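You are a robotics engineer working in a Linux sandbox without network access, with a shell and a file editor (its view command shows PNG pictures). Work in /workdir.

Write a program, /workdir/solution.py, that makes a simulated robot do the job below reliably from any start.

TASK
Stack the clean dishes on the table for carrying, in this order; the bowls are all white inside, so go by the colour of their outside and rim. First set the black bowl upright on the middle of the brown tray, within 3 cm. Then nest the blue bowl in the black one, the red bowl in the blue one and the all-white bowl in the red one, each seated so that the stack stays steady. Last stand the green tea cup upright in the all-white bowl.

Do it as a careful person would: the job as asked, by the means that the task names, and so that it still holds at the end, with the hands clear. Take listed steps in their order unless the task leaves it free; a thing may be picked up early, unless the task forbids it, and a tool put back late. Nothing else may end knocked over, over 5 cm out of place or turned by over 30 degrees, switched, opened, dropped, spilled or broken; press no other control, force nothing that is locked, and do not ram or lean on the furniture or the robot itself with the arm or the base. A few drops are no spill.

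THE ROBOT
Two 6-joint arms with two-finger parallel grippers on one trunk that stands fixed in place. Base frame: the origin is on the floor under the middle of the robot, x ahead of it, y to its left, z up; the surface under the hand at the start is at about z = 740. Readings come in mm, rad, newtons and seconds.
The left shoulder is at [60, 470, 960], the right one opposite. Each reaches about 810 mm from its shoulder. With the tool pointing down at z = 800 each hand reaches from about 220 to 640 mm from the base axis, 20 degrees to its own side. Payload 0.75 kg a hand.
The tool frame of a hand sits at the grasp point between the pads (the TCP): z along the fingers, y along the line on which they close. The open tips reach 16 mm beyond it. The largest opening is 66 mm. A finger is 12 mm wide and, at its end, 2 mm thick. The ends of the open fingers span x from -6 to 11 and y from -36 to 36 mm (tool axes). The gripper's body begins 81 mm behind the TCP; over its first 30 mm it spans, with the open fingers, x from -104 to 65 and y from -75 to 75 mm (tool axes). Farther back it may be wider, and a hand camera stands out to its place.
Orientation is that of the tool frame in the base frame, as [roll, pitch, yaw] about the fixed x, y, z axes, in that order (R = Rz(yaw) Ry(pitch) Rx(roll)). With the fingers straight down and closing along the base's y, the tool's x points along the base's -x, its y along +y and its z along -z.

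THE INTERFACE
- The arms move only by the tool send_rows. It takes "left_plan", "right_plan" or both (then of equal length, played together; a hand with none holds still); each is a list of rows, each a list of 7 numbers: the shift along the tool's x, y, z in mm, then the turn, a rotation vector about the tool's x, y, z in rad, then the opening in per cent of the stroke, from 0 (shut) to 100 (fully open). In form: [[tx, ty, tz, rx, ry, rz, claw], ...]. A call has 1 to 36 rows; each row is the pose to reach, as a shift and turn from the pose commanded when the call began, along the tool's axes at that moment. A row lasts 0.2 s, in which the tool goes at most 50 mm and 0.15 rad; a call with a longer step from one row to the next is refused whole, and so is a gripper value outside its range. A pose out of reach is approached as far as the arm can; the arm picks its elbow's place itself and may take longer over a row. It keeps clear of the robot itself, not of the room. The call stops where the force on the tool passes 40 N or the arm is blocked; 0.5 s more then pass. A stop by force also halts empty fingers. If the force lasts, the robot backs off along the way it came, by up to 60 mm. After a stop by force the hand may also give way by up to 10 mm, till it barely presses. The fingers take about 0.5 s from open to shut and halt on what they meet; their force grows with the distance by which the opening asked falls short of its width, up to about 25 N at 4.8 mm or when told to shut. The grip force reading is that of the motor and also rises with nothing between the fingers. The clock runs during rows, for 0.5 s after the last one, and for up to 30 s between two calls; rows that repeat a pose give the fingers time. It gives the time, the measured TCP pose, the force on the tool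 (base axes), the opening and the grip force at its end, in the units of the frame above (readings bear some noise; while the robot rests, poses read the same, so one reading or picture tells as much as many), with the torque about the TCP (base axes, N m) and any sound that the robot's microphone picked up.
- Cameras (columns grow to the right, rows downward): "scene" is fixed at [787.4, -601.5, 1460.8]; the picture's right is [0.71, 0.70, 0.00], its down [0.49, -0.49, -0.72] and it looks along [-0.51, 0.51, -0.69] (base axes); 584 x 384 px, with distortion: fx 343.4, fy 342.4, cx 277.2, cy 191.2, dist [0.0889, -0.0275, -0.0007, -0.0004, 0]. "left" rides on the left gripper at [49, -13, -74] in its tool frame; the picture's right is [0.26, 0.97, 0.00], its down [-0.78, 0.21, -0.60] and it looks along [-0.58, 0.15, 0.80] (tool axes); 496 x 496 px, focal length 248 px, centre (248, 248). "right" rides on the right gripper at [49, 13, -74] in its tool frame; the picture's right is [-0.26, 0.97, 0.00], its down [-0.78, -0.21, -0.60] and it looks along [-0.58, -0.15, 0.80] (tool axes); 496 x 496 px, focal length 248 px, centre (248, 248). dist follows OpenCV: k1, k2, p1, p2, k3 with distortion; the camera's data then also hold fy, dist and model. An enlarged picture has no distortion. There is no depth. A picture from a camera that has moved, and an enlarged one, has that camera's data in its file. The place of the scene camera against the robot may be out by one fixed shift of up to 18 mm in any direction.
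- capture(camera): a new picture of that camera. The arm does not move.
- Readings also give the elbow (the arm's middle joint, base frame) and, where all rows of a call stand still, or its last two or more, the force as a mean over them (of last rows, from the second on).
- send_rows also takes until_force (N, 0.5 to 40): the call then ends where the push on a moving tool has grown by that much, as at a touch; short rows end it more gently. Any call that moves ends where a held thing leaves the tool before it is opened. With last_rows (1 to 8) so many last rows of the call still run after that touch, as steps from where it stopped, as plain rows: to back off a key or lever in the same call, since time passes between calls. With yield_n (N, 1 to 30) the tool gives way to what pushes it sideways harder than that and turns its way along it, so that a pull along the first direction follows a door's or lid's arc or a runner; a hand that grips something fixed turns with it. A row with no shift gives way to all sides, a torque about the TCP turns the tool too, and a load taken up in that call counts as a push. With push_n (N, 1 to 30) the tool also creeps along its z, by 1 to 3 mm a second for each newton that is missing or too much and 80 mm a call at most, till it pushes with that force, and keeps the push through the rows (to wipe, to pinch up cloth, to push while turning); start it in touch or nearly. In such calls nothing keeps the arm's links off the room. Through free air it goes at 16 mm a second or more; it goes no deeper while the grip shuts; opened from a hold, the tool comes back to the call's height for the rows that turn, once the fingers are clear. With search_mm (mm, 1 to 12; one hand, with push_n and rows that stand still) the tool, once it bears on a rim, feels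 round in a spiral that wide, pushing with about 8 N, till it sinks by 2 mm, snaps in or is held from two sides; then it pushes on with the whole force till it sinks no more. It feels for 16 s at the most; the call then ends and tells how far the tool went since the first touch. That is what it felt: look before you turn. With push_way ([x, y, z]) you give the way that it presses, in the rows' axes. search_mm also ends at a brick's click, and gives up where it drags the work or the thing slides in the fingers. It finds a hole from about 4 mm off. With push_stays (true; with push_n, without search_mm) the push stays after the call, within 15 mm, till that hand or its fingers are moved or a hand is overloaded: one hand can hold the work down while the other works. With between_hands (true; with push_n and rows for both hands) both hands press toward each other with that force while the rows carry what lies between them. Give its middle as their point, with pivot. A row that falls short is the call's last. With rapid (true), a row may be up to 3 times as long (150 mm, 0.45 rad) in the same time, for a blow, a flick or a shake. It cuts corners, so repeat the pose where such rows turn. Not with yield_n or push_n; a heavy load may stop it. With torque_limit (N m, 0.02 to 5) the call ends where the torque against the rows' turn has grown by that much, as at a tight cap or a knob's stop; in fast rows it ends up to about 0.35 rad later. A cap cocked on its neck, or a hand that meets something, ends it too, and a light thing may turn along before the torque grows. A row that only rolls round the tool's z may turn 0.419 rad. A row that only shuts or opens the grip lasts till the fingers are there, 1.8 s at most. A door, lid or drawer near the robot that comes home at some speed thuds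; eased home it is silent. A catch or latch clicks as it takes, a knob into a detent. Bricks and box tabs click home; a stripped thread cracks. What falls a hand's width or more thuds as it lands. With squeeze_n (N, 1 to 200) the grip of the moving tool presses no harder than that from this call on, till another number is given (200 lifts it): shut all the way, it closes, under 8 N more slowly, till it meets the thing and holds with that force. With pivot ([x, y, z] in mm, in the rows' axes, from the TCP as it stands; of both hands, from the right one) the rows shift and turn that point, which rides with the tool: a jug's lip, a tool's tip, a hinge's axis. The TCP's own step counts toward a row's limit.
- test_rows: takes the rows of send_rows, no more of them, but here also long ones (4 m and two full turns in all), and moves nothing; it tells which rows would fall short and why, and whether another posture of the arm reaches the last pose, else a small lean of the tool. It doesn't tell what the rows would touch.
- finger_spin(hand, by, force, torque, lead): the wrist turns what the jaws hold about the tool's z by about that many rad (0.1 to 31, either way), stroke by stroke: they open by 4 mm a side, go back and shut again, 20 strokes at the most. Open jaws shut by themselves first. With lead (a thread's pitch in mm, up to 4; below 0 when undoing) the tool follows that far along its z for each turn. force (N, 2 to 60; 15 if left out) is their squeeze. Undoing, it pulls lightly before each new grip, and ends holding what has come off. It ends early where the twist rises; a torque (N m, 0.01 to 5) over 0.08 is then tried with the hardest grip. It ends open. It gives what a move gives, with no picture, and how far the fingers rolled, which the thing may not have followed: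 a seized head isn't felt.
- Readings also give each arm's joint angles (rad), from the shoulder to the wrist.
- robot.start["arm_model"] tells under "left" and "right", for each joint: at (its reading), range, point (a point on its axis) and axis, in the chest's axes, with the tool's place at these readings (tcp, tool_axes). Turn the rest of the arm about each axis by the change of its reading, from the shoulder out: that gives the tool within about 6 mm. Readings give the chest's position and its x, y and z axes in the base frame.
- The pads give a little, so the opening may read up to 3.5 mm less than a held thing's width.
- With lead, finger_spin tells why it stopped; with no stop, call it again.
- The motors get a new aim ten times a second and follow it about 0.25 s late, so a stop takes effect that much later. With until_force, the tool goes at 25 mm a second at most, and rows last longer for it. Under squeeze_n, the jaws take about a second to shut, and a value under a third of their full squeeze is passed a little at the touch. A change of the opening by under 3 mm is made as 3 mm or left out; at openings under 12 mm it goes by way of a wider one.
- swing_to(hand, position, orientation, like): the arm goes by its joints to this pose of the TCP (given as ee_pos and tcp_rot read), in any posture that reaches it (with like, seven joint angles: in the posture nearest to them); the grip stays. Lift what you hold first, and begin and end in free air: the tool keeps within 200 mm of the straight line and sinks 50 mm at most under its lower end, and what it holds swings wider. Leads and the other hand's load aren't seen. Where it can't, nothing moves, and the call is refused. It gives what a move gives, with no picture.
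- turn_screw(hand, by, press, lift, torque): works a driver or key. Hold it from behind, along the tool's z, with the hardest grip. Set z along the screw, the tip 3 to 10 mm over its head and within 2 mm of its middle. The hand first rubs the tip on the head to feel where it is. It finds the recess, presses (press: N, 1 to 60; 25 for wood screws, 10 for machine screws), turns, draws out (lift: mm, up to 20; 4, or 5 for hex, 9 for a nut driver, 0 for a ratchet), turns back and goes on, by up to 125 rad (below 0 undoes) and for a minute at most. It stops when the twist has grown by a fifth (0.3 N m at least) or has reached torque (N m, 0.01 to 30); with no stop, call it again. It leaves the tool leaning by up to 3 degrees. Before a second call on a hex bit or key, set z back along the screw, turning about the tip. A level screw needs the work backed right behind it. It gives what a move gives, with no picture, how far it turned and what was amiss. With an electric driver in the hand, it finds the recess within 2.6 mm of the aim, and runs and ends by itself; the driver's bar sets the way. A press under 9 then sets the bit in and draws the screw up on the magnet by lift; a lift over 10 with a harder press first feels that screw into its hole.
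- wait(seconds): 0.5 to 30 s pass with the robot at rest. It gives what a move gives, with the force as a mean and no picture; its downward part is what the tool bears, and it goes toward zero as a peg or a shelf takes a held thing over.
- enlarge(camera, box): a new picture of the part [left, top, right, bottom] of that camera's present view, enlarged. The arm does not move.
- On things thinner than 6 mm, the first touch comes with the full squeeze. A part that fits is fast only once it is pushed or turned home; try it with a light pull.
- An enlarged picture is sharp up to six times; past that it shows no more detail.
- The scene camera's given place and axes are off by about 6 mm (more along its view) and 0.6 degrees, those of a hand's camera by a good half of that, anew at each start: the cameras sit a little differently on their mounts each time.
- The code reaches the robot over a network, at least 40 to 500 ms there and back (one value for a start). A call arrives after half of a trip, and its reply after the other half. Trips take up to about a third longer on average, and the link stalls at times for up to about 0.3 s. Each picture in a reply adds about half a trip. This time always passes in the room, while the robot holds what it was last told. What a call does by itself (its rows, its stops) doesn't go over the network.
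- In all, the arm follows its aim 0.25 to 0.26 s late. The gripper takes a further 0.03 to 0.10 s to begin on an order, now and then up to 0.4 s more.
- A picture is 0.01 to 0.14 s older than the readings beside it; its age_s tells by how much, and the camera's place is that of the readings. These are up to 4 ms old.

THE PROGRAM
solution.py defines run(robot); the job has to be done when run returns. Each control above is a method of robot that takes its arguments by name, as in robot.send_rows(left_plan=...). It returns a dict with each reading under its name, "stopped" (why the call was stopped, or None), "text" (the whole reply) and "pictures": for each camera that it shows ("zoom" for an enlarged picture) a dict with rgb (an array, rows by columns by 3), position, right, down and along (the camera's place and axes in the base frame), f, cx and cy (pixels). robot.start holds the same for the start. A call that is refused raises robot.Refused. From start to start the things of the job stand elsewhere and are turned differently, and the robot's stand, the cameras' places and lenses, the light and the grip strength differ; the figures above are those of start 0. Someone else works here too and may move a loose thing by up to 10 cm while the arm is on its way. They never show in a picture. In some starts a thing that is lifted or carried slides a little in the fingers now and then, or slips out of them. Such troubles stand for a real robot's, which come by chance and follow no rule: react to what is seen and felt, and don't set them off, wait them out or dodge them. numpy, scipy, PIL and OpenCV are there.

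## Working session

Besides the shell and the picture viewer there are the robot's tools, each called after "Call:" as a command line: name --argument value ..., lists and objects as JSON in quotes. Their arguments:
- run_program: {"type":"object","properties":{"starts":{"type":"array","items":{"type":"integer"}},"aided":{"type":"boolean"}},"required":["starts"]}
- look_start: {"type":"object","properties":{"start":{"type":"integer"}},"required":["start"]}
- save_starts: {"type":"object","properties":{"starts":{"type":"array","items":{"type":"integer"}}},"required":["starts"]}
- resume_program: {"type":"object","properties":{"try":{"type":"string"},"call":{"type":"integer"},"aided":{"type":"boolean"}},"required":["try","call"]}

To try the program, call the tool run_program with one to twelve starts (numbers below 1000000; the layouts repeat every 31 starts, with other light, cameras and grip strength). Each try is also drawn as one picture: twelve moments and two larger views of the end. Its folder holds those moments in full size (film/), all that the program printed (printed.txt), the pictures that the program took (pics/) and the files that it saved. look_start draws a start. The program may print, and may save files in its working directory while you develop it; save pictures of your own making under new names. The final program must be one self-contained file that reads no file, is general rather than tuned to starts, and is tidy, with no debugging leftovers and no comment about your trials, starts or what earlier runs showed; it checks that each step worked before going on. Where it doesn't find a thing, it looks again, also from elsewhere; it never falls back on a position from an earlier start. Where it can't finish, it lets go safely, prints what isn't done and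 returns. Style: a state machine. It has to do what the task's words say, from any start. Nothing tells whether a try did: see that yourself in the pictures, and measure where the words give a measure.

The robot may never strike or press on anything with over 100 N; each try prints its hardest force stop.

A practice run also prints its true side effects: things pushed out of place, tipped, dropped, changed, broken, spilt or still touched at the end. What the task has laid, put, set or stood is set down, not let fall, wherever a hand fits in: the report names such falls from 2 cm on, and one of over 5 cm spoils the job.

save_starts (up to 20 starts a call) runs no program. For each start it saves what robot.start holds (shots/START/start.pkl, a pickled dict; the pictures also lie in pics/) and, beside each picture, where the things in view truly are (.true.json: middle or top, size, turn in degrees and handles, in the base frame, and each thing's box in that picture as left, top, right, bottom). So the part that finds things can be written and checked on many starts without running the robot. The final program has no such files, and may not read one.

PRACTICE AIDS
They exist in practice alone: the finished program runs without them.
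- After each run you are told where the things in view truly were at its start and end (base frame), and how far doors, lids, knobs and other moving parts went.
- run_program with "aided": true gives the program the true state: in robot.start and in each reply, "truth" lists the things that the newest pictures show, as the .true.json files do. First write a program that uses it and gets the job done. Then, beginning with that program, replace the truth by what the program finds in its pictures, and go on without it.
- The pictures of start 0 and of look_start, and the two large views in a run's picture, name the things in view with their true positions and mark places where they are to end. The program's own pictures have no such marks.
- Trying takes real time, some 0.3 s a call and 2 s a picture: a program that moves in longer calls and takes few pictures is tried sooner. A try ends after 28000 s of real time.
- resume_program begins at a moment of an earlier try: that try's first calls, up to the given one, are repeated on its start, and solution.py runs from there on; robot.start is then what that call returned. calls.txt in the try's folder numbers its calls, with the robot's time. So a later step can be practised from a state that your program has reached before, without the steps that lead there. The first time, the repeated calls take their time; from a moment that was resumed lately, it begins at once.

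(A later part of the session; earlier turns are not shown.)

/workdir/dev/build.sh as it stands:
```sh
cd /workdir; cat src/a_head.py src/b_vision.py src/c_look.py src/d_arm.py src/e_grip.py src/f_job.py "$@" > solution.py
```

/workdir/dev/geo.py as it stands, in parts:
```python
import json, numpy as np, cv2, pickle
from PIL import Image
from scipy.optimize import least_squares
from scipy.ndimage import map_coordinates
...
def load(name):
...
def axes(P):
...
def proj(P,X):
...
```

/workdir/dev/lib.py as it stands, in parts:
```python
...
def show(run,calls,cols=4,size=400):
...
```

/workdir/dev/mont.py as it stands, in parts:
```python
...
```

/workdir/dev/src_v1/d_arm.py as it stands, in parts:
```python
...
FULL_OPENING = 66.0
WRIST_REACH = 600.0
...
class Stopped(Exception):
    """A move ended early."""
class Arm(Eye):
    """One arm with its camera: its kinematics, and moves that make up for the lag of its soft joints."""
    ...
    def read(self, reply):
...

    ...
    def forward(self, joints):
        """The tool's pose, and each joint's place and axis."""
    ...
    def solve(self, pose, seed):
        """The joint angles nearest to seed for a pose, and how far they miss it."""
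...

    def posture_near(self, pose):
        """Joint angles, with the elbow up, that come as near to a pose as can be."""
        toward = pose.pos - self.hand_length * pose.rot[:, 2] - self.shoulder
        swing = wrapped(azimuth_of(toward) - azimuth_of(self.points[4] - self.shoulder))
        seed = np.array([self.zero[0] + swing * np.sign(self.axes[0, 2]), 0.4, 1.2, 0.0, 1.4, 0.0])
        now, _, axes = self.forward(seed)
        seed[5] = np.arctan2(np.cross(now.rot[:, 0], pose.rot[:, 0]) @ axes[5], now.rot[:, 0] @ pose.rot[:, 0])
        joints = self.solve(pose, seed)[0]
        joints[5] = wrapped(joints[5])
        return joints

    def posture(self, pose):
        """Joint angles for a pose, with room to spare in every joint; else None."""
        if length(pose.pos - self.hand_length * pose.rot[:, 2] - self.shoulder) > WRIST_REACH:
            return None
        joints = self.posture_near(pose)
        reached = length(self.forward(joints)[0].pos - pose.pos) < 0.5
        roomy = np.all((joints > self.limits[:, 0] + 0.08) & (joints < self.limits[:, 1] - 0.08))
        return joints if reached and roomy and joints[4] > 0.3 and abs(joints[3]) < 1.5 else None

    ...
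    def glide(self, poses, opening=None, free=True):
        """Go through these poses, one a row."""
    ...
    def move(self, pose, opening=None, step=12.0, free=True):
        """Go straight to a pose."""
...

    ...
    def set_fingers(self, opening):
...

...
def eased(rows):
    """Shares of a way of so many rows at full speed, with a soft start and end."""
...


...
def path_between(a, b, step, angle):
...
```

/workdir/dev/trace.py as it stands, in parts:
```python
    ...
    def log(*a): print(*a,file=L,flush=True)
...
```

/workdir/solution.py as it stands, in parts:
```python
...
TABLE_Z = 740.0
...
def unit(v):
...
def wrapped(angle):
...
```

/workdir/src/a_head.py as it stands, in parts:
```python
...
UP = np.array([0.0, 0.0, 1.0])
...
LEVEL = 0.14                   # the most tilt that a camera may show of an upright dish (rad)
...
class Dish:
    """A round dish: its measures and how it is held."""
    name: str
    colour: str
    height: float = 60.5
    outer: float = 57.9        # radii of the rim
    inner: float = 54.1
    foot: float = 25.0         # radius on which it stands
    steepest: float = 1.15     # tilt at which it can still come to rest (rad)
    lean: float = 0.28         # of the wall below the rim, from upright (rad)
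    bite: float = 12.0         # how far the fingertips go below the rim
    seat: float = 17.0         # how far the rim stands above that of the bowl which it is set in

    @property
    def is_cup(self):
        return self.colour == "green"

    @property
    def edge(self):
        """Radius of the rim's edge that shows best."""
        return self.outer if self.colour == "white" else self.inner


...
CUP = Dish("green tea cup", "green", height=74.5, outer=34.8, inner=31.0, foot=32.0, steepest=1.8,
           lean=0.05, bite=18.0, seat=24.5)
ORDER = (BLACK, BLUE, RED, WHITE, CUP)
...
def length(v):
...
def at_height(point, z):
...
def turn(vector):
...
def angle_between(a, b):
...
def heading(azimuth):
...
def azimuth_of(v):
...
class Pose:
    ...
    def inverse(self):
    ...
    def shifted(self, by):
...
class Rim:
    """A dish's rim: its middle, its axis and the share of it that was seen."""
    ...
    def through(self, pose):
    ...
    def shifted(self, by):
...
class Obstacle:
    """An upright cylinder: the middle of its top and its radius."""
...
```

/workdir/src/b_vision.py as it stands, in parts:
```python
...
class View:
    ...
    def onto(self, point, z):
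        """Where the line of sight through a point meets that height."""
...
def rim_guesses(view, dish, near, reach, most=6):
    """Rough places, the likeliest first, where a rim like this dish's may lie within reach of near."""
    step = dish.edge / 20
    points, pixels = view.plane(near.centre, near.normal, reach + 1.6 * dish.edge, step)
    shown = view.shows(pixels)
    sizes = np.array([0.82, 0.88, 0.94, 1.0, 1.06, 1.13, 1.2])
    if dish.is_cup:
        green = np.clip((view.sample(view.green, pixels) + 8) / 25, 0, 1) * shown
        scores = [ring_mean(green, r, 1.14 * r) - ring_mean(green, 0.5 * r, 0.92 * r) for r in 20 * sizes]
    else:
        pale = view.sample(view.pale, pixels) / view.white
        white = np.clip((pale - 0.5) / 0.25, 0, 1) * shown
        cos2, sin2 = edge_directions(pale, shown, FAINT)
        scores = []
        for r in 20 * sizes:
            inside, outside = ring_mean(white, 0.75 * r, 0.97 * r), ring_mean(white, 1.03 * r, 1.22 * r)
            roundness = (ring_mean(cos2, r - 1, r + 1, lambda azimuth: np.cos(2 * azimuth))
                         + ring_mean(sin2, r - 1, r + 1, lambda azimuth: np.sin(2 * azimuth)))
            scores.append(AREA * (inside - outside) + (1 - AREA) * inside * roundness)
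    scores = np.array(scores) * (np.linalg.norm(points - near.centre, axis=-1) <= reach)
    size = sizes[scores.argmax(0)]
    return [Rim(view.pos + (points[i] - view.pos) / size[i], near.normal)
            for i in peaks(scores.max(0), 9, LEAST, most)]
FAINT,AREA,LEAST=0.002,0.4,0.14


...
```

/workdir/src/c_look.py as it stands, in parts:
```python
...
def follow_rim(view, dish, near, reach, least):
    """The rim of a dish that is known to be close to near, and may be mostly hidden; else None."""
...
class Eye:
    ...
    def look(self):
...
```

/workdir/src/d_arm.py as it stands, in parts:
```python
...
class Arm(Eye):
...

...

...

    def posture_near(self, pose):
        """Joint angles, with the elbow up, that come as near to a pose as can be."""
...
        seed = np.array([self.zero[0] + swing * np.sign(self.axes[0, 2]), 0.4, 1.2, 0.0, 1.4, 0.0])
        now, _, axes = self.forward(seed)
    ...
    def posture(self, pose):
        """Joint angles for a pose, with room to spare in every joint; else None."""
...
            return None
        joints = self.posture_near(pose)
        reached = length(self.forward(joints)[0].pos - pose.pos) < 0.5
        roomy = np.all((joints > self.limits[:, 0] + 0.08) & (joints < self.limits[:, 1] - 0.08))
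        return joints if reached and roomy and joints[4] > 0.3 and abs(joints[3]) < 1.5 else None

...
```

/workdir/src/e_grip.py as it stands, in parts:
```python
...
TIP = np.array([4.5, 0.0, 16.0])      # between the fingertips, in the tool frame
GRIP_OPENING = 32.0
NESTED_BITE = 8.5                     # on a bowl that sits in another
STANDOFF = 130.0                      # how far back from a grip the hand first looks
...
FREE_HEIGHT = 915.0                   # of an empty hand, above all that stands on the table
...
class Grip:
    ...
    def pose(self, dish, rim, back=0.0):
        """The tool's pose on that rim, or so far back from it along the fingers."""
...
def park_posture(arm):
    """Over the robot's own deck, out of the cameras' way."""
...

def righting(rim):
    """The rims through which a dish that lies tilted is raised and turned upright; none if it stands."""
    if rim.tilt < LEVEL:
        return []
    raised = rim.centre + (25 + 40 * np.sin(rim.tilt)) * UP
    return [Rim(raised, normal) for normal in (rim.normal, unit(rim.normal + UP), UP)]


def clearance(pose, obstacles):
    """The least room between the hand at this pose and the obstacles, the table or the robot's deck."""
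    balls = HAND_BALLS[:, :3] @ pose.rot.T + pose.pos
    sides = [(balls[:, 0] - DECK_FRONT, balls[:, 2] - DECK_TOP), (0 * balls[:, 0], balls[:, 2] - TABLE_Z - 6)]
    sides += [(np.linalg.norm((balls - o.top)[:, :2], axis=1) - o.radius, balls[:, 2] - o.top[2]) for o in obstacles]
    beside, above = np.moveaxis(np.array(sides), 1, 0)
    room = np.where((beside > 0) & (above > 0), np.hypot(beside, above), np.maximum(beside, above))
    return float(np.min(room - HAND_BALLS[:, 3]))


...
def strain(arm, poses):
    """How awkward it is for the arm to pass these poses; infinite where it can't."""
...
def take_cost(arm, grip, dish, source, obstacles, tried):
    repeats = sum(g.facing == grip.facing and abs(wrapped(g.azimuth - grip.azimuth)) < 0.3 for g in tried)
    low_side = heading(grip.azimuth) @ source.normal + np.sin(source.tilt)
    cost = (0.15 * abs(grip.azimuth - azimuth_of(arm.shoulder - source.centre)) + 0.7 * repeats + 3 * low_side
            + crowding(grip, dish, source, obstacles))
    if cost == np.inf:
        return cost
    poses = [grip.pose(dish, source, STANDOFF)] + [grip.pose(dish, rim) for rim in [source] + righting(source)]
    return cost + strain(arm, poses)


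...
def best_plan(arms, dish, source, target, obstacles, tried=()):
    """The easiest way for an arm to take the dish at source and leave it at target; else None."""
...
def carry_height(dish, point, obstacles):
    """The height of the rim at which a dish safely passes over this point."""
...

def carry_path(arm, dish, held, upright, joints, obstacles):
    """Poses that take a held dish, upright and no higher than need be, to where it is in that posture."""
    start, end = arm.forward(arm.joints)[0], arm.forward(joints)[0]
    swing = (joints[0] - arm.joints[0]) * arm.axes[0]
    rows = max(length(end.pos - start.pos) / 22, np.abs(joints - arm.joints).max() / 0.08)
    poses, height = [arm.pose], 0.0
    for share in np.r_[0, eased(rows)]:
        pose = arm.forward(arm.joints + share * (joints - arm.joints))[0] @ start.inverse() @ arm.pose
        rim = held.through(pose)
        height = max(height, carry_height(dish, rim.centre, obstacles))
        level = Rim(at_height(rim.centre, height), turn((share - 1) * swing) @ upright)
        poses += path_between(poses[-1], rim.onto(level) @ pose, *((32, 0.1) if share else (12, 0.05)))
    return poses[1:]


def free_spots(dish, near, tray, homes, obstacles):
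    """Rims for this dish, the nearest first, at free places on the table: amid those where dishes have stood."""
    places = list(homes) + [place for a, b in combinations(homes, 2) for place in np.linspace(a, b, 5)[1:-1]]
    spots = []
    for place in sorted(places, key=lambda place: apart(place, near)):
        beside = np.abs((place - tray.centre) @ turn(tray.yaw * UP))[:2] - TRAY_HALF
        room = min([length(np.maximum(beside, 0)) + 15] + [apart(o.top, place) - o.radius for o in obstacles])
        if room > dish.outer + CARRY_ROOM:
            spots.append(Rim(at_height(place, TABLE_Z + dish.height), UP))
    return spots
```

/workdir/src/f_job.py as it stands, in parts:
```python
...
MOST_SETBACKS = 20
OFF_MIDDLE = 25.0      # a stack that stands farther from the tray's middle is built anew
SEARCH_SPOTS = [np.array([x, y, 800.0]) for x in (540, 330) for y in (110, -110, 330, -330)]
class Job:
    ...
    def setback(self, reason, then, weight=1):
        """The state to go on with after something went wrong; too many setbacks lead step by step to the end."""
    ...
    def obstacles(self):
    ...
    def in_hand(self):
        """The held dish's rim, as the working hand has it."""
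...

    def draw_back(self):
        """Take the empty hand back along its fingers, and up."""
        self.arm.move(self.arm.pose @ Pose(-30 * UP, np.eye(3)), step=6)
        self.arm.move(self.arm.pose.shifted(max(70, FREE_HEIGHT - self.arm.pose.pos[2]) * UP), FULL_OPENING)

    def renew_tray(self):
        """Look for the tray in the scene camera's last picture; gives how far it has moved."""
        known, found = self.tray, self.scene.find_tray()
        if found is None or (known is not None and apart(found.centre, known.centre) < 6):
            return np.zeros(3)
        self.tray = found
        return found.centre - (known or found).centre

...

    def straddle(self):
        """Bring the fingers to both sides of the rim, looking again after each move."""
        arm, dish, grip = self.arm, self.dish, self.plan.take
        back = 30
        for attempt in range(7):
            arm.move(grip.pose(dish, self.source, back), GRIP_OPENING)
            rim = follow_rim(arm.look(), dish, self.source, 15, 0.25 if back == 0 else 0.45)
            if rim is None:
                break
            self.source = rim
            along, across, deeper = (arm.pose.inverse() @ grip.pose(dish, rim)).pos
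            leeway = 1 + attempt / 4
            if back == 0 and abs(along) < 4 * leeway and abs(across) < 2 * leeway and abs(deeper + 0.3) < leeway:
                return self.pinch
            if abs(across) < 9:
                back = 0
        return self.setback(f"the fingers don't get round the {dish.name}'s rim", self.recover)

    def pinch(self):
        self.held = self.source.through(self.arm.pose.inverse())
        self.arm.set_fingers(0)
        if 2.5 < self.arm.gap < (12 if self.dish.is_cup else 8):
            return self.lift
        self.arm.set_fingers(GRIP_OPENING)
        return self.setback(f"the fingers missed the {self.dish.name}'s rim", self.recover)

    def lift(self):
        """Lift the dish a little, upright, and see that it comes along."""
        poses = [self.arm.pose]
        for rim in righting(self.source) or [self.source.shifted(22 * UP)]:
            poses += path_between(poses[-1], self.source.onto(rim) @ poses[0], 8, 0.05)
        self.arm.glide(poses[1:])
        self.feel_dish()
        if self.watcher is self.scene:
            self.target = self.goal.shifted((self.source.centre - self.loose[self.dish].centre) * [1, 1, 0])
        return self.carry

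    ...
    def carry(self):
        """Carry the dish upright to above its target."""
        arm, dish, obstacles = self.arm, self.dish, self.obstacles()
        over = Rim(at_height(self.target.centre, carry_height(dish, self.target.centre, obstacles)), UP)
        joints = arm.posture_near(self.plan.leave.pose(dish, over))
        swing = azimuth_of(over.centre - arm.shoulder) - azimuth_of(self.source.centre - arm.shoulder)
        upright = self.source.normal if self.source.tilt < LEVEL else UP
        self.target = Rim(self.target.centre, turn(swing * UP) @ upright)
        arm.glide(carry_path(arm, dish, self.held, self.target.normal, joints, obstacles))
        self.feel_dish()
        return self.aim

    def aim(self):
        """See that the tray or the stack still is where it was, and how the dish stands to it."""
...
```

```bash
cd /workdir; python3 - <<'E'
p='src/b_vision.py'; s=open(p).read()
s=s.replace("FAINT,AREA,LEAST=0.002,0.4,0.14\n","").replace("shown, FAINT)","shown, 0.002)").replace("AREA * (inside - outside) + (1 - AREA) * inside","0.4 * (inside - outside) + 0.6 * inside").replace("9, LEAST, most","9, 0.15, most")
open(p,'w').write(s)
E
grep -n -B3 -A22 "green.*az" runs/014_start33/trace.txt | cut -c1-190 | grep -v find_dishes | tail -50;  awk '$1>=395 && $1<=425' runs/014_start33/forces.txt | head -30
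```

```text
278-   #377 stack_fault white [369. -57. 862.] d[ 1. -1.  1.] n2.4 s0.79  TRUE [360 -54 832]t3y62 [359 -53 811]t3y-62
279-CHOOSE #377 t621
280:    green right az -88/-127 f-1 p0.50 c2.3 tray [367.  -53.8 760. ] cans [] shift [0.  0.  6.7]
281-WATCH #377 t621
282-   #380 find_stack white [370. -43. 847.] d[ 1. -2. -3.] n5.6 s0.93  TRUE [360 -54 832]t3y62 [359 -53 811]t3y-62
283-REACH #380 t628
284-   #382 reach green [ 622. -126.  809.] d[-3. -6. -5.] n5.7 s0.98  TRUE [ 620 -117  778]t0y78
285-STRADDLE #382 t635
286-   #384 straddle green [ 622. -121.  809.] d[-0.  5. -0.] n3.9 s0.71 togo [ 2.  -6.5 30.3] TRUE [ 620 -117  778]t0y78
287-   #386 straddle green [ 622. -120.  810.] d[0. 1. 1.] n4.3 s0.76 togo [ 0.1  6.  -1.1] TRUE [ 620 -117  778]t0y78
288-   #388 straddle green [ 619. -123.  811.] d[-4. -3.  1.] n2.7 s0.75 togo [ 2.1 -1.3 -4.6] TRUE [ 618 -118  779]t3y78
289-   #390 straddle green [ 609. -125.  812.] d[-10.  -2.   1.] n9.8 s0.76 togo [  1.   -0.4 -13.8] TRUE [ 613 -120  781]t11y79
290-   #392 straddle green [ 615. -124.  812.] d[6. 1. 0.] n7.4 s0.76 togo [5.7 2.7 4.4] TRUE [ 615 -119  780]t8y78
291-   #394 straddle green [ 624. -120.  810.] d[ 9.  4. -3.] n4.5 s0.72 togo [5.  0.1 9.4] TRUE [ 620 -117  778]t0y78
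292-   #396 straddle green [ 636. -118.  810.] d[11.  2. -0.] n4.4 s0.71 togo [ 5.8 -0.5  8.2] TRUE [ 633 -115  778]t0y78
293-   SETBACK the fingers don't get round the green tea cup's rim
294-RECOVER #396 t651
295-SURVEY #398 t656
297-   #404 stack_fault white [368. -57. 861.] d[-1. -0. -0.] n2.6 s0.80  TRUE [360 -54 832]t3y62 [359 -53 811]t3y-62
298-CHOOSE #404 t666
299:    green right az -209/-127 f1 p0.50 c2.3 tray [367.  -53.8 760. ] cans [] shift [0.  0.  6.7]
300-WATCH #404 t666
301-   #407 find_stack white [369. -43. 848.] d[ 1. -2. -2.] n5.4 s0.89  TRUE [360 -54 832]t3y62 [359 -53 811]t3y-62
302-REACH #407 t672
303-   #410 reach green [ 631. -115.  808.] d[-7.  3. -7.] n3.2 s0.99  TRUE [ 633 -115  778]t0y78
304-STRADDLE #410 t682
305-   #412 straddle green [ 633. -114.  809.] d[2. 1. 2.] n1.8 s0.82 togo [ 5.2 -1.  28.5] TRUE [ 633 -115  778]t0y78
306-   #414 straddle green [ 634. -114.  810.] d[1. 1. 1.] n1.5 s0.73 togo [ 1.  -0.7 -0.8] TRUE [ 633 -115  778]t0y78
307-PINCH #414 t688
308-   F [-17.6 -11.4   2.6] gap 7.3 z 805.7
309-LIFT #415 t691
310-   #417 feel_dish green [ 629. -117.  811.] d[-1. -3. -0.] n0.3 s0.66 gap 6.9 bite 16.8 [ 5.4 31.7 -0.5] [ 25.1   2.9 -51.4] TRUE [ 629 -117  779]t3y75
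311-CARRY #417 t692
312-   no mishap possible
313-   #419 feel_dish green [371. -45. 965.] d[ 0. -0.  0.] n1.2 s0.68 gap 6.9 bite 16.8 [ 5.4 31.7 -0.5] [ 24.2   2.8 -51.9] TRUE [371 -43 930]t1y157 [360 -54 832]t3y62
314-AIM #419 t699
315-   #421 sight green [376. -39. 954.] d[ 6. 18.  3.] n4.0 s0.78 above 80.4 aside [ 7.5 14.1] tilt 3.1 F [11.2 10.8 -3.4] TRUE [371 -43 931]t0y157 [360 -54 832]t3y62
316-LOWER #421 t699
317-   #423 sight green [370. -51. 901.] d[ 1. -1. -1.] n5.0 s0.83 above 28.5 aside [ 0.6 -2.8] tilt 1.6 F [2.7 2.2 4.9] TRUE [362 -57 879]t2y157 [360 -54 832]t3y62
318-   #425 sight green [370. -46. 885.] d[-0. -0.  0.] n5.2 s0.81 above 11.7 aside [0.6 0.2] tilt 0.4 F [2.5 2.2 4.1] TRUE [360 -53 862]t3y157 [360 -54 832]t3y62
319-SET_DOWN #425 t705
320-   #432 sight green [371. -46. 873.] d[-0. -0.  0.] n5.9 s0.83 above -0.1 aside [ 1.4 -0.5] tilt 0.5 F [ 5.2  4.9 -0.8] TRUE [361 -53 850]t4y157 [360 -53 832]t3y62
321-   F [ 5.2  4.9 -0.8] gap 6.6 z 881.0
395 right -21.7 -13.5 7.9 0.604 0.958 0.941 -0.379 0.859 -2.388 32.0 5
397 right 21.7 14.0 -5.4 0.62 0.876 1.026 -0.4 0.866 -2.36 32.0 8
398 right -1.4 -2.6 -7.9 0.62 0.785 0.923 -0.351 1.052 -2.442 66.0 9
399 left 3.1 -13.4 2.0 1.388 -0.291 2.046 -0.009 1.391 0.003 66.0 13
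400 right 3.5 12.7 3.1 1.384 -0.325 2.046 -0.009 1.403 0.01 66.0 25
405 left -8.4 9.9 -5.5 0.958 -0.154 1.794 0.197 0.913 -0.209 66.0 13
408 right -17.9 -8.5 -0.6 0.482 0.586 1.248 0.298 0.885 2.318 66.0 36
409 right -19.3 -9.4 -0.9 0.461 0.609 1.225 0.309 0.871 2.367 66.0 4
411 right -22.5 -14.3 1.3 0.529 0.901 0.979 0.223 0.86 2.48 32.0 11
413 right -20.5 -12.8 3.5 0.534 0.984 0.909 0.255 0.813 2.456 32.0 5
415 right -17.6 -11.4 2.6 0.536 0.984 0.906 0.257 0.813 2.457 7.3 5
416 right -2.2 -1.5 -7.7 0.538 0.983 0.897 0.246 0.852 2.473 6.9 5
418 right 11.2 10.8 -3.4 0.761 0.518 1.215 0.431 1.468 1.339 6.9 25
422 right 2.7 2.2 4.9 0.737 0.506 1.426 0.494 1.3 1.213 6.9 9
424 right 2.5 2.2 4.1 0.733 0.546 1.428 0.525 1.285 1.187 6.9 5
```

```bash
cd /workdir/dev; python3 -c "
from lib import *
show('014_start33',[384,386,388,390,392,394,396,414],4,380)
"; awk '$1>=381 && $1<=396' ../runs/014_start33/forces.txt
```

```text
381 right -16.2 -10.4 -0.3 0.646 0.562 1.304 -0.326 0.84 -2.365 66.0 24
383 right -18.8 -12.4 1.7 0.611 0.857 1.054 -0.372 0.878 -2.386 32.0 11
385 right -16.9 -11.2 5.4 0.604 0.958 0.951 -0.337 0.84 -2.386 32.0 5
387 right 12.3 8.7 -1.7 0.604 0.958 0.963 -0.372 0.873 -2.386 32.0 3
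389 right 20.3 15.7 -7.1 0.6 0.922 1.079 -0.393 0.738 -2.328 32.0 4
391 right 18.2 12.8 -7.3 0.625 0.819 1.302 -0.67 0.51 -2.047 32.0 6
393 right -17.4 -10.4 6.1 0.62 0.848 1.206 -0.565 0.607 -2.166 32.0 4
395 right -21.7 -13.5 7.9 0.604 0.958 0.941 -0.379 0.859 -2.388 32.0 5
```

View /workdir/dev/m.png

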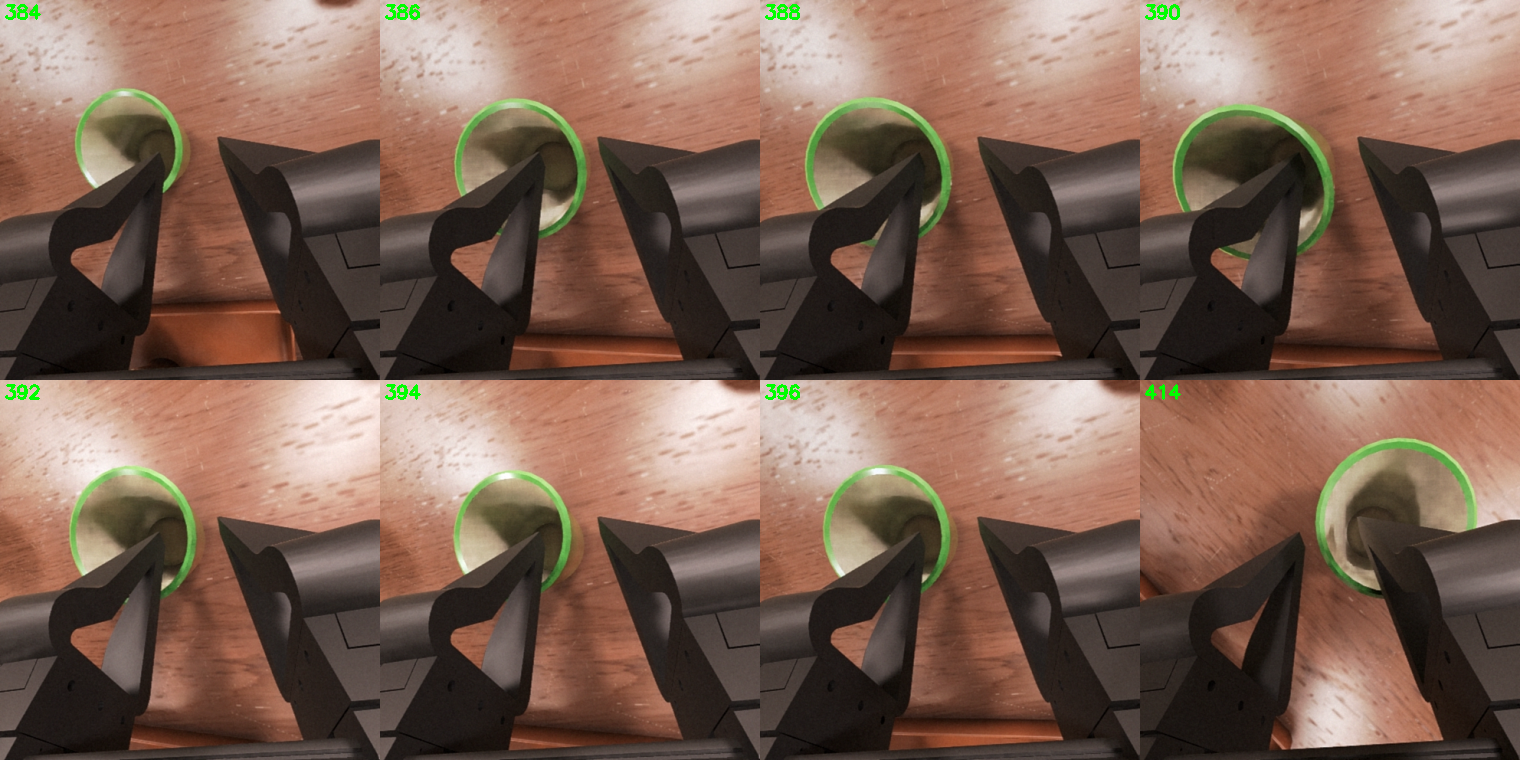

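```bash
cd /workdir; python3 - <<'E'
p='src/a_head.py'; s=open(p).read()
s=s.replace("""    bite: float = 12.0         # how far the fingertips go below the rim
""","""    bite: float = 12.0         # how far the fingertips go below the rim
    leeway: float = 1.2        # by how much they may miss that
    opening: float = 32.0      # of the fingers on their way there
""")
s=s.replace("lean=0.05, bite=18.0, seat=24.5)","lean=0.05, bite=17.0, leeway=2.5, opening=42.0, seat=24.5)")
open(p,'w').write(s)
p='src/e_grip.py'; s=open(p).read()
s=s.replace("GRIP_OPENING = 32.0\n","")
open(p,'w').write(s)
p='src/f_job.py'; s=open(p).read()
old=s[s.index("    def straddle(self):"):s.index("    def lift(self):")]
new='''    def straddle(self):
        """Bring the fingers to both sides of the rim, looking again after each move; back out if they tip the dish."""
        arm, dish, grip = self.arm, self.dish, self.plan.take
        back = 30
        for attempt in range(8):
            arm.move(grip.pose(dish, self.source, back), dish.opening)
            rim = follow_rim(arm.look(), dish, self.source, 15, 0.4 if back else 0.25)
            if rim is None:
                break
            if not back and angle_between(rim.normal, self.source.normal) > 0.07:
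                back = 30
                continue
            self.source = rim if back else Rim(rim.centre, self.source.normal)
            along, across, deeper = (arm.pose.inverse() @ grip.pose(dish, rim)).pos
            miss = max(abs(along) / 4, abs(across) / 3, abs(deeper + 0.3) / dish.leeway)
            if not back and miss < 1 + attempt / 4:
                return self.pinch
            if abs(across) < 9:
                back = 0
        return self.setback(f"the fingers don't get round the {dish.name}'s rim", self.recover)

    def pinch(self):
        self.held = self.source.through(self.arm.pose.inverse())
        self.arm.set_fingers(0)
        if 2.5 < self.arm.gap < (12 if self.dish.is_cup else 8):
            return self.lift
        self.arm.set_fingers(self.dish.opening)
        return self.setback(f"the fingers missed the {self.dish.name}'s rim", self.recover)

'''
s=s.replace(old,new)
old=s[s.index("    def draw_back(self):"):s.index("    def renew_tray(self):")]
new='''    def draw_back(self):
        """Take the empty hand back along its fingers, and up toward its shoulder."""
        arm = self.arm
        arm.move(arm.pose @ Pose(-30 * UP, np.eye(3)), step=6)
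        way = UP + 0.4 * heading(azimuth_of(arm.shoulder - arm.pose.pos))
        arm.move(arm.pose.shifted(max(45, FREE_HEIGHT + 10 - arm.pose.pos[2]) * way), FULL_OPENING)

'''
s=s.replace(old,new)
s=s.replace("OFF_MIDDLE = 25.0 ","OFF_MIDDLE = 21.0 ")
open(p,'w').write(s)
E
grep -n GRIP_OPENING src/* dev/*.py | cut -c1-120; cat dev/t9.py; grep -n "308\|310 \|311 " runs/014_start44/forces.txt | head; grep -n "out of reach" runs/*/trace.txt | cut -c1-150
```

```text
dev/exp1.py:27:        W.swing(W.posture(g.pose(dish,rim,110)),GRIP_OPENING)
dev/mishap.py:18:        arm.set_fingers(GRIP_OPENING); job.draw_back(); arm.set_fingers(0); return True
dev/mishap.py:27:            job.arm.move(job.arm.pose.shifted(d)); job.arm.set_fingers(GRIP_OPENING); job.arm.set_finge
from lib import *
import time
class R: pass
r=R(); r.start=pickle.load(open('/workdir/shots/0/start.pkl','rb')); arms=[]; arms+=[Arm(r,h,arms) for h in('left','right')]
def dip(a,j0,j1):
    P=[a.forward(j0+s*(j1-j0))[0] for s in np.linspace(0,1,21)]; z=[(p.pos+16*p.rot[:,2])[2] for p in P]
    return min(z)-min(z[0],z[-1]), min(z)
print([park_posture(a) for a in arms])
for s in range(20):
    T=json.load(open(f'/workdir/shots/{s}/pics/000_scene.true.json'))['things']; tray=[t for t in T if 'tray' in t['name']][0]; T.remove(tray)
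    obs=[Obstacle(np.r_[t['centre'][:2],t['foot_top_z'][1]],t['size'][0]/2) for t in T]; o=[]; t0=time.time()
    top=np.r_[tray['centre'][:2],820]; W=[watch_postures(a,top) for a in arms]
    for k,d in enumerate(ORDER):
        src=Rim(obs[k].top,UP); tg=Rim(np.r_[tray['centre'][:2],744+17*k+d.height],UP); ob=obs[k+1:]+[Obstacle(tg.centre-UP*17,58)]*(k>0)
        p=best_plan(arms,d,src,tg,ob)
        if not p: o.append('NONE'); continue
        a=p.arm
        for b in arms: b.joints=park_posture(b)
        way=p.way(d,src,tg); rooms=[int(a.room(way,j,True)) for j in W[arms.index(a.other)]]
        pre=a.posture(p.take.pose(d,src,STANDOFF)); dd=min(dip(a,j,pre)[0] for j in [park_posture(a)]+W[arms.index(a)][:1])
        a.joints=a.posture(p.take.pose(d,src)); a.pose=a.forward(a.joints)[0]; held=src.through(a.pose.inverse())
        over=Rim(at_height(tg.centre,carry_height(d,tg.centre,ob)),UP)
        P=carry_path(a,d,held,UP,a.posture_near(p.leave.pose(d,over)),ob); j=a.joints; miss=0
        for q in P: j,m=a.solve(q,j); miss=max(miss,m)
        o.append('%s p%.2f %s'%(a.name[0],p.take.pitch,rooms if k else int(a.room(way,None,True))))
    print(s,[len(w) for w in W],' | '.join(o),'%.1fs'%(time.time()-t0))
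83:182 right 7.2 7.8 3.7 0.876 -0.522 2.258 0.26 0.84 -0.311 66.0 13
116:240 left 3.7 -12.3 -0.2 1.379 -0.311 2.037 -0.007 1.395 0.005 66.0 19
137:311 right -11.5 -27.1 -5.9 1.154 0.803 0.738 -0.401 1.871 0.094 32.0 7
runs/011_start8/trace.txt:48:   !! stopped 57 stopped in row 13 (left hand): the force on the tool passed its limit at 40 N (the readings are from aft
runs/011_start8/trace.txt:62:   !! stopped 67 stopped in row 14 (left hand): the force on the tool passed its limit at 40 N (the readings are from aft
runs/011_start8/trace.txt:76:   !! stopped 77 stopped in row 15 (left hand): the force on the tool passed its limit at 40 N (the readings are from aft
runs/011_start8/trace.txt:90:   !! stopped 88 stopped in row 16 (left hand): the force on the tool passed its limit at 40 N (the readings are from aft
runs/014_start44/trace.txt:151:   SETBACK a move was stopped (out of reach)
runs/014_start44/trace.txt:234:   SETBACK a move was stopped (out of reach)
runs/014_start44/trace.txt:372:   SETBACK a move was stopped (out of reach)
```

```bash
cd /workdir/dev; sed -i 's/GRIP_OPENING/42/g' mishap.py; cat > t24.py <<'E'
from lib import *
import time
class R: pass
r=R(); r.start=pickle.load(open('/workdir/shots/0/start.pkl','rb')); arms=[]; arms+=[Arm(r,h,arms) for h in('left','right')]
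for b in arms: b.joints=park_posture(b)
dish=ORDER[int(sys.argv[1])]; tilt,z=(1.53,775) if dish.is_cup else (.9,801)
for pos in ([560,-100],[450,-60],[600,200],[330,90],[330,-230],[470,300]):
    o=[]; t0=time.time()
    for az in range(0,360,30):
        src=Rim(np.array([*pos,z],float),np.cos(tilt)*UP+np.sin(tilt)*heading(np.radians(az)))
        tg=Rim(np.array([320.,-40,880]),UP); ob=[Obstacle(tg.centre-UP*24,58)]
        p=best_plan(arms,dish,src,tg,ob)
        o.append('--------' if not p else '%s%5.2f/%.0f'%(p.arm.name[0],p.take.pitch,p.cost))
    print(pos,' '.join(o),'%.1fs'%((time.time()-t0)/12),flush=True)
E
(python3 t24.py 4 > /tmp/a.txt & python3 t24.py 3 > /tmp/b.txt; wait); cat /tmp/a.txt /tmp/b.txt
```

```text
[560, -100] -------- -------- -------- -------- -------- -------- -------- -------- -------- -------- -------- -------- 0.8s
[450, -60] -------- -------- -------- -------- -------- -------- -------- -------- -------- -------- r 0.50/7 r-0.75/5 0.8s
[600, 200] -------- -------- l-0.75/6 -------- -------- -------- -------- -------- l 0.75/9 -------- -------- -------- 0.8s
[330, 90] -------- l-0.50/6 l 0.25/6 -------- -------- -------- -------- -------- -------- -------- -------- -------- 0.8s
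[330, -230] r-0.75/7 -------- -------- -------- -------- r 0.75/8 -------- -------- -------- r 0.75/4 r 0.75/4 r 0.50/5 0.8s
[470, 300] -------- -------- l-0.50/6 l 0.25/6 l 0.75/11 -------- l 0.75/6 l 0.50/5 l 0.50/5 l-0.75/9 -------- -------- 0.8s
[560, -100] -------- -------- -------- r 0.75/6 r 0.00/1 r 0.00/2 -------- -------- -------- r 0.00/2 r 0.00/1 r 0.50/2 0.8s
[450, -60] r 0.75/5 l-0.50/4 l 0.00/6 r-0.75/5 r-0.50/5 r 0.00/3 r-0.25/5 -------- l-0.75/8 r-0.25/9 r 0.00/2 r-0.25/2 0.9s
[600, 200] -------- l 0.50/3 l 0.00/1 l 0.00/1 -------- -------- l 0.50/10 l 0.00/2 l 0.00/1 l-0.50/2 -------- -------- 0.7s
[330, 90] l 0.00/0 l 0.00/0 l 0.00/1 l 0.00/1 l 0.00/1 l 0.00/1 l 0.00/0 l 0.00/1 l 0.00/1 l 0.50/4 l 0.50/3 l 0.50/2 0.4s
[330, -230] r 0.00/0 r 0.00/0 r 0.00/0 r 0.00/0 r 0.00/0 r 0.00/0 r 0.00/1 r 0.00/2 r 0.00/1 r 0.00/1 r 0.00/0 r 0.00/0 0.2s
[470, 300] l 0.25/1 l 0.00/0 l 0.00/0 l 0.00/0 l 0.00/1 l 0.00/2 l 0.00/2 l 0.00/1 l 0.00/1 l 0.00/0 l 0.00/1 l 0.50/2 0.4s
```

```bash
cd /workdir; for f in runs/01[1-4]*/trace.txt; do python3 - "$f" <<'E'
import sys,re
L=open(sys.argv[1]).read().split('\n'); dish=''; state=''
for i,l in enumerate(L):
    m=re.match(r'    (\w+) (left|right) az',l)
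    if m: dish=m[1]
    if re.match('[A-Z_]+ #',l): state=l.split()[0]
    if '!! stopped' in l and 'force' not in l or 'left the fingers' in l:
        nxt=[x for x in L[i:i+25] if dish+' [' in x and 'TRUE' in x or 'lying' in x]
        print(sys.argv[1].split('/')[1],dish,state,l.strip()[:110],'|',nxt[0].split('TRUE')[-1] if nxt else '')
E
done
```

```text
012_start0 black CARRY !! stopped 19 stopped in row 16 (left hand): the held thing left the tool; the commanded pose is now the measu |  [318 134 771]t0y16
013_start2 black CARRY !! stopped 21 stopped in row 13 (left hand): the held thing left the tool; the commanded pose is now the measu |  [337 211 771]t0y-146
013_start2 blue CARRY !! stopped 104 stopped in row 21 (right hand): the held thing left the tool; the commanded pose is now the mea | 
013_start4 white CARRY !! stopped 148 stopped in row 5 (right hand): the held thing left the tool; the commanded pose is now the meas |  [ 455 -206  771]t0y-14
```

```bash
cd /workdir/dev; sed 's/^for pos in/import lib\nlib.righting=lambda rim:[rim.shifted(70*UP)]\nfor pos in/' t24.py > t25.py; (python3 t25.py 4 > /tmp/a.txt & python3 t25.py 3 > /tmp/b.txt; wait); cat /tmp/a.txt /tmp/b.txt; python3 - <<'E'
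from lib import *
class R: pass
r=R(); r.start=pickle.load(open('/workdir/shots/0/start.pkl','rb')); arms=[]; arms+=[Arm(r,h,arms) for h in('left','right')]
print(arms[0].limits, arms[0].hand_length, arms[0].shoulder, arms[0].points)
E
```

```text
[560, -100] -------- -------- -------- -------- -------- r 0.75/8 r 0.75/8 r 0.75/9 r 0.75/5 r 0.50/6 r 0.75/7 -------- 0.8s
[450, -60] -------- -------- -------- -------- l 0.75/11 -------- -------- -------- r 0.75/5 r 0.50/5 r 0.50/6 r-0.75/5 0.8s
[600, 200] -------- -------- l-0.75/6 l 0.50/8 l-0.50/7 -------- l 0.75/7 l 0.50/5 l 0.75/9 -------- -------- -------- 0.8s
[330, 90] l-0.75/5 l-0.75/5 l 0.25/6 l 0.75/9 -------- -------- -------- -------- -------- -------- -------- -------- 0.8s
[330, -230] r-0.75/5 -------- -------- -------- -------- r 0.75/8 -------- -------- -------- r-0.75/5 r-0.75/4 r-0.75/5 0.9s
[470, 300] -------- l-0.75/5 l-0.75/5 l 0.25/6 l 0.75/10 -------- l 0.75/6 l 0.75/5 l 0.50/5 l-0.75/9 -------- -------- 0.9s
[560, -100] -------- -------- -------- r-0.75/4 r 0.00/1 r 0.00/2 r 0.00/2 r 0.00/2 r 0.00/1 r 0.00/1 r 0.00/1 r 0.50/2 0.7s
[450, -60] r 0.75/5 l-0.50/4 l 0.00/3 l 0.25/2 l 0.00/2 l 0.00/3 r 0.00/3 r 0.25/3 r 0.00/1 r 0.00/1 r-0.25/1 r 0.00/2 0.7s
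[600, 200] -------- l 0.50/3 l 0.00/1 l 0.00/0 l 0.00/1 l 0.00/2 l 0.00/2 l 0.00/2 l 0.00/1 l 0.50/2 -------- -------- 0.6s
[330, 90] l 0.00/0 l 0.00/0 l 0.00/1 l 0.00/1 l 0.00/2 l 0.00/1 l 0.00/0 l 0.00/1 l 0.00/1 r 0.00/2 r 0.00/3 l 0.50/2 0.4s
[330, -230] r 0.00/0 r 0.00/0 r 0.00/0 r 0.00/0 r 0.00/0 r 0.00/1 r 0.00/1 r 0.25/2 r 0.00/1 r 0.00/1 r 0.00/0 r 0.00/0 0.3s
[470, 300] l 0.25/1 l 0.00/0 l 0.00/0 l 0.00/0 l 0.00/1 l 0.00/3 l 0.00/2 l 0.00/1 l 0.00/1 l 0.00/0 l 0.00/1 l 0.50/2 0.4s
[[-3.05  3.05]
 [-1.82  1.22]
 [ 0.03  3.11]
 [-3.05  3.05]
 [-1.83  2.2 ]
 [-3.05  3.05]] 199.82127013994287 [ 60.09 469.99 960.1 ] [[  60.09  469.99  912.  ]
 [  60.09  469.99  960.1 ]
 [ 180.96  295.16 1180.  ]
 [ 294.73  130.74 1183.6 ]
 [ 351.61   48.53 1185.4 ]
 [ 350.81   49.83 1080.6 ]]
```

```bash
cd /workdir; python3 - <<'E'
p='src/e_grip.py'; s=open(p).read()
old=s[s.index("def righting(rim):"):s.index("def clearance(")]
new='''def lift_height(rim):
    """How far a dish is first raised; one that lies tilted needs more to come free."""
    return 22 + 50 * np.sin(rim.tilt) * (rim.tilt > LEVEL)


'''
s=s.replace(old,new)
s=s.replace("""    poses = [grip.pose(dish, source, STANDOFF)] + [grip.pose(dish, rim) for rim in [source] + righting(source)]
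    return cost + strain(arm, poses)
""","""    pose = grip.pose(dish, source)
    return cost + strain(arm, [grip.pose(dish, source, STANDOFF), pose, pose.shifted(lift_height(source) * UP)])
""")
old=s[s.index("def carry_path("):s.index("def free_spots(")]
new='''def carry_path(arm, dish, held, upright, joints, obstacles):
    """Poses that take a held dish, no higher than need be, to where it is in that posture.

    A dish that is upright is kept so; one that was taken lying turns upright on the way.
    """
    start, end = arm.forward(arm.joints)[0], arm.forward(joints)[0]
    swing = (joints[0] - arm.joints[0]) * arm.axes[0]
    lying = held.through(arm.pose).tilt > 2 * LEVEL
    rows = max(length(end.pos - start.pos) / 22, np.abs(joints - arm.joints).max() / 0.08)
    poses, height = [arm.pose], 0.0
    for share in np.r_[0, eased(rows)]:
        pose = arm.forward(arm.joints + share * (joints - arm.joints))[0] @ start.inverse() @ arm.pose
        rim = held.through(pose)
        height = max(height, carry_height(dish, rim.centre, obstacles))
        if lying:
            level = Rim(at_height(rim.centre, height + 40 * np.sin(rim.tilt)), rim.normal)
        else:
            level = Rim(at_height(rim.centre, height), turn((share - 1) * swing) @ upright)
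        poses += path_between(poses[-1], rim.onto(level) @ pose, *((32, 0.1) if share else (12, 0.05)))
    return poses[1:]


'''
s=s.replace(old,new)
open(p,'w').write(s)
p='src/f_job.py'; s=open(p).read()
s=s.replace('''        """Lift the dish a little, upright, and see that it comes along."""
        poses = [self.arm.pose]
        for rim in righting(self.source) or [self.source.shifted(22 * UP)]:
            poses += path_between(poses[-1], self.source.onto(rim) @ poses[0], 8, 0.05)
        self.arm.glide(poses[1:])
''','''        """Lift the dish a little and see that it comes along."""
        self.arm.move(self.arm.pose.shifted(lift_height(self.source) * UP), step=8)
''')
s=s.replace('"""Carry the dish upright to above its target."""','"""Carry the dish to above its target."""')
open(p,'w').write(s)
E
cd dev; cat > t26.py <<'E'
from lib import *
import time
class R: pass
r=R(); r.start=pickle.load(open('/workdir/shots/0/start.pkl','rb')); arms=[]; arms+=[Arm(r,h,arms) for h in('left','right')]
dish=ORDER[int(sys.argv[1])]; tilt,z=(1.53,775) if dish.is_cup else (.9,801)
for pos in ([560,-100],[450,-60],[600,200],[330,90],[330,-230],[470,300]):
    o=[]; t0=time.time()
    for az in range(0,360,30):
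        for b in arms: b.joints=park_posture(b)
        src=Rim(np.array([*pos,z],float),np.cos(tilt)*UP+np.sin(tilt)*heading(np.radians(az)))
        tg=Rim(np.array([320.,-40,880]),UP); ob=[Obstacle(tg.centre-UP*24,58)]
        p=best_plan(arms,dish,src,tg,ob)
        if not p: o.append('-'*13); continue
        a=p.arm; held=src.through(p.take.pose(dish,src).inverse())
        a.joints=a.posture(p.take.pose(dish,src).shifted(lift_height(src)*UP)); a.pose=a.forward(a.joints)[0]
        over=Rim(at_height(tg.centre,carry_height(dish,tg.centre,ob)),UP); J=a.posture_near(p.leave.pose(dish,over))
        P=carry_path(a,dish,held,UP,J,ob); j=a.joints; miss=0; lim=9
        for q in P: j,m=a.solve(q,j); miss=max(miss,m); lim=min(lim,(j-a.limits[:,0]).min(),(a.limits[:,1]-j).min())
        o.append('m%2.0f c%3.0f t%3.0f'%(miss,min(clearance(q,ob) for q in P),np.degrees(max(held.through(q).tilt for q in P)))+('!' if lim<0 or np.abs(j-J).max()>.3 else ''))
    print(pos,'|'.join(o),flush=True)
E
(python3 t26.py 4 > /tmp/a.txt & python3 t26.py 3 > /tmp/b.txt; wait); cat /tmp/a.txt /tmp/b.txt
```

```text
[560, -100] -------------|-------------|-------------|-------------|-------------|m 0 c 81 t 88|m 0 c 84 t 88|m 0 c 84 t 88|m 0 c 84 t 88|m 0 c 83 t 88|m 0 c 81 t 94|-------------
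[450, -60] -------------|-------------|-------------|-------------|m 0 c 53 t 88|-------------|-------------|-------------|m 0 c 51 t 88|m 0 c 43 t 88|m 0 c 26 t 88|m 0 c 63 t 88
[600, 200] -------------|-------------|m 0 c 84 t 88|m 0 c 81 t 88|m 0 c 83 t 88|-------------|m 0 c 84 t 88|m 0 c 83 t 88|m 0 c 84 t 88|-------------|-------------|-------------
[330, 90] m 0 c 50 t 88|m 0 c 49 t 88|m 0 c 62 t 88|m 0 c 57 t 88|-------------|-------------|-------------|-------------|-------------|-------------|-------------|-------------
[330, -230] m 0 c 84 t 88|-------------|-------------|-------------|-------------|m 0 c 67 t 88|-------------|-------------|-------------|m 0 c 84 t 88|m 0 c 84 t 88|m 0 c 84 t 88
[470, 300] -------------|m 0 c 84 t 88|m 0 c 84 t 88|m 0 c 83 t 88|m 0 c 82 t 88|-------------|m 0 c 84 t 88|m 0 c 84 t 88|m 0 c 83 t 88|m 0 c 84 t 88|-------------|-------------
[560, -100] -------------|-------------|-------------|m 0 c 72 t 52|m 0 c 70 t 52|m 0 c 70 t 52|m 0 c 70 t 52|m 0 c 69 t 52|m 0 c 70 t 52|m 0 c 70 t 52|m 0 c 70 t 52|m 0 c 71 t 52
[450, -60] m 0 c 62 t 52|m63 c 68 t 52|m76 c 61 t 52|m25 c 70 t 54|m46 c 70 t 52|m38 c 70 t 52|m 0 c 70 t 52|m 0 c 70 t 52|m 0 c 70 t 52|m 0 c 70 t 52|m 0 c 71 t 52|m 0 c 45 t 52
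[600, 200] -------------|m 0 c 71 t 52|m 0 c 70 t 52|m 0 c 70 t 52|m 0 c 70 t 52|m 0 c 70 t 52|m 0 c 70 t 52|m 0 c 70 t 52|m 0 c 70 t 52|m 0 c 71 t 52|-------------|-------------
[330, 90] m 0 c 70 t 52|m 0 c 65 t 52|m 0 c 67 t 52|m 0 c 61 t 52|m 0 c 70 t 53|m 0 c 70 t 52|m 0 c 70 t 52|m 0 c 70 t 52|m 0 c 70 t 52|m 0 c 70 t 52|m42 c 70 t 52|m 0 c 71 t 52
[330, -230] m 0 c 70 t 52|m 0 c 70 t 52|m 0 c 70 t 52|m 0 c 70 t 52|m 0 c 70 t 52|m 0 c 70 t 52|m 0 c 70 t 52|m 0 c 71 t 52|m 0 c 70 t 52|m 0 c 70 t 52|m 0 c 70 t 52|m 0 c 70 t 52
[470, 300] m 0 c 71 t 52|m 0 c 70 t 52|m 0 c 70 t 52|m 0 c 70 t 52|m 0 c 70 t 52|m 0 c 70 t 53|m 0 c 70 t 52|m 0 c 70 t 52|m 0 c 70 t 52|m 0 c 70 t 52|m 0 c 70 t 52|m 0 c 71 t 52
```

```bash
cd /workdir; python3 - <<'E'
p='src/d_arm.py'; s=open(p).read()
s=s.replace('''    def posture_near(self, pose):
        """Joint angles, with the elbow up, that come as near to a pose as can be."""
        toward = pose.pos - self.hand_length * pose.rot[:, 2] - self.shoulder
        swing = wrapped(azimuth_of(toward) - azimuth_of(self.points[4] - self.shoulder))
''','''    def wrist(self, pose):
        """The way from the shoulder to the wrist when the tool has this pose."""
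        return pose.pos - self.hand_length * pose.rot[:, 2] - self.shoulder

    def drawn_in(self, pose):
        """The pose, brought as far toward the shoulder as the arm's length demands."""
        wrist = self.wrist(pose)
        excess = length(wrist[:2]) - np.sqrt(max((WRIST_REACH - 5) ** 2 - wrist[2] ** 2, 0))
        return pose.shifted(-max(excess, 0) * heading(azimuth_of(wrist)))

    def posture_near(self, pose):
        """Joint angles, with the elbow up, that come as near to a pose as can be."""
        swing = wrapped(azimuth_of(self.wrist(pose)) - azimuth_of(self.points[4] - self.shoulder))
''')
s=s.replace("if length(pose.pos - self.hand_length * pose.rot[:, 2] - self.shoulder) > WRIST_REACH:","if length(self.wrist(pose)) > WRIST_REACH:")
open(p,'w').write(s)
p='src/e_grip.py'; s=open(p).read()
s=s.replace("poses += path_between(poses[-1], rim.onto(level) @ pose, *((32, 0.1) if share else (12, 0.05)))",
"steps = (32, 0.1) if share else (12, 0.05)\n        poses += path_between(poses[-1], arm.drawn_in(rim.onto(level) @ pose), *steps)")
open(p,'w').write(s)
p='src/f_job.py'; s=open(p).read()
old=s[s.index("    def draw_back(self):"):s.index("    def renew_tray(self):")]
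new='''    def draw_back(self):
        """Take the empty hand back along its fingers, and up."""
        arm = self.arm
        arm.move(arm.drawn_in(arm.pose @ Pose(-30 * UP, np.eye(3))), step=6)
        arm.move(arm.drawn_in(arm.pose.shifted(max(50, FREE_HEIGHT + 10 - arm.pose.pos[2]) * UP)), FULL_OPENING)

'''
s=s.replace(old,new)
open(p,'w').write(s)
E
cd dev; python3 t26.py 3 | sed -n '2p;4p'; cat > mishap.py <<'E'

MODES={'black':None,'blue':'drop','red':None,'white':'drop','green':'side'}
def HOOK(job,log):
    rng=np.random.default_rng(); done=set(); carry=job.carry; aim=job.aim
    def side():
        arm,dish=job.arm,job.dish; own=job.in_hand()
        tilt=1.15 if dish.is_cup else 0.92
        c=own.centre+unit((np.array([480,job.tray.centre[1],0])-own.centre)*[1,1,0])*15
        for k in range(90):
            n=turn(tilt*heading(rng.uniform(0,7)))@UP
            low=Rim(at_height(c,TABLE_Z+(70 if dish.is_cup else 66)),n); P=[own.onto(r)@arm.pose for r in (Rim(low.centre+50*UP,unit(n+UP)),low.shifted(40*UP),low)]
            if strain(arm,[arm.pose]+P)<8 and clearance(P[-1],job.obstacles())>3: break
            if k>60: tilt*=.99
        else: log('   no mishap possible'); return False
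        log('   MISHAP side',n)
        arm.move(arm.pose.shifted(45*UP))
        for p in P: arm.move(p)
        arm.set_fingers(42); job.draw_back(); arm.set_fingers(0); return True
    def c2():
        if MODES.get(job.dish.colour)=='side' and job.dish not in done:
            done.add(job.dish)
            if side(): raise Stopped('practice mishap')
        return carry()
    def a2():
        if MODES.get(job.dish.colour)=='drop' and job.dish not in done:
            done.add(job.dish); d=heading(rng.uniform(0,7))*rng.uniform(25,95); log('   MISHAP drop',d)
            job.arm.move(job.arm.pose.shifted(d)); job.arm.set_fingers(42); job.arm.set_fingers(0); raise Stopped('practice mishap')
        return aim()
    job.carry=c2; job.aim=a2
E
sed -i "s/^MODES=.*/MODES={'green':'side'}/" mishap.py; cd ..; sh dev/build.sh dev/trace.py dev/mishap.py; python3 -m pyflakes solution.py 2>&1 | head
```

```text
[450, -60] m 0 c 62 t 52|m 0 c 66 t 52|m 0 c 58 t 52|m 0 c 70 t 54|m 0 c 70 t 52|m 0 c 70 t 52|m 0 c 70 t 52|m 0 c 70 t 52|m 0 c 70 t 52|m 0 c 70 t 52|m 0 c 71 t 52|m 0 c 45 t 52
[330, 90] m 0 c 70 t 52|m 0 c 65 t 52|m 0 c 67 t 52|m 0 c 61 t 52|m 0 c 70 t 53|m 0 c 70 t 52|m 0 c 70 t 52|m 0 c 70 t 52|m 0 c 70 t 52|m 0 c 70 t 52|m 0 c 70 t 52|m 0 c 71 t 52
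python3.13: No module named pyflakes
```

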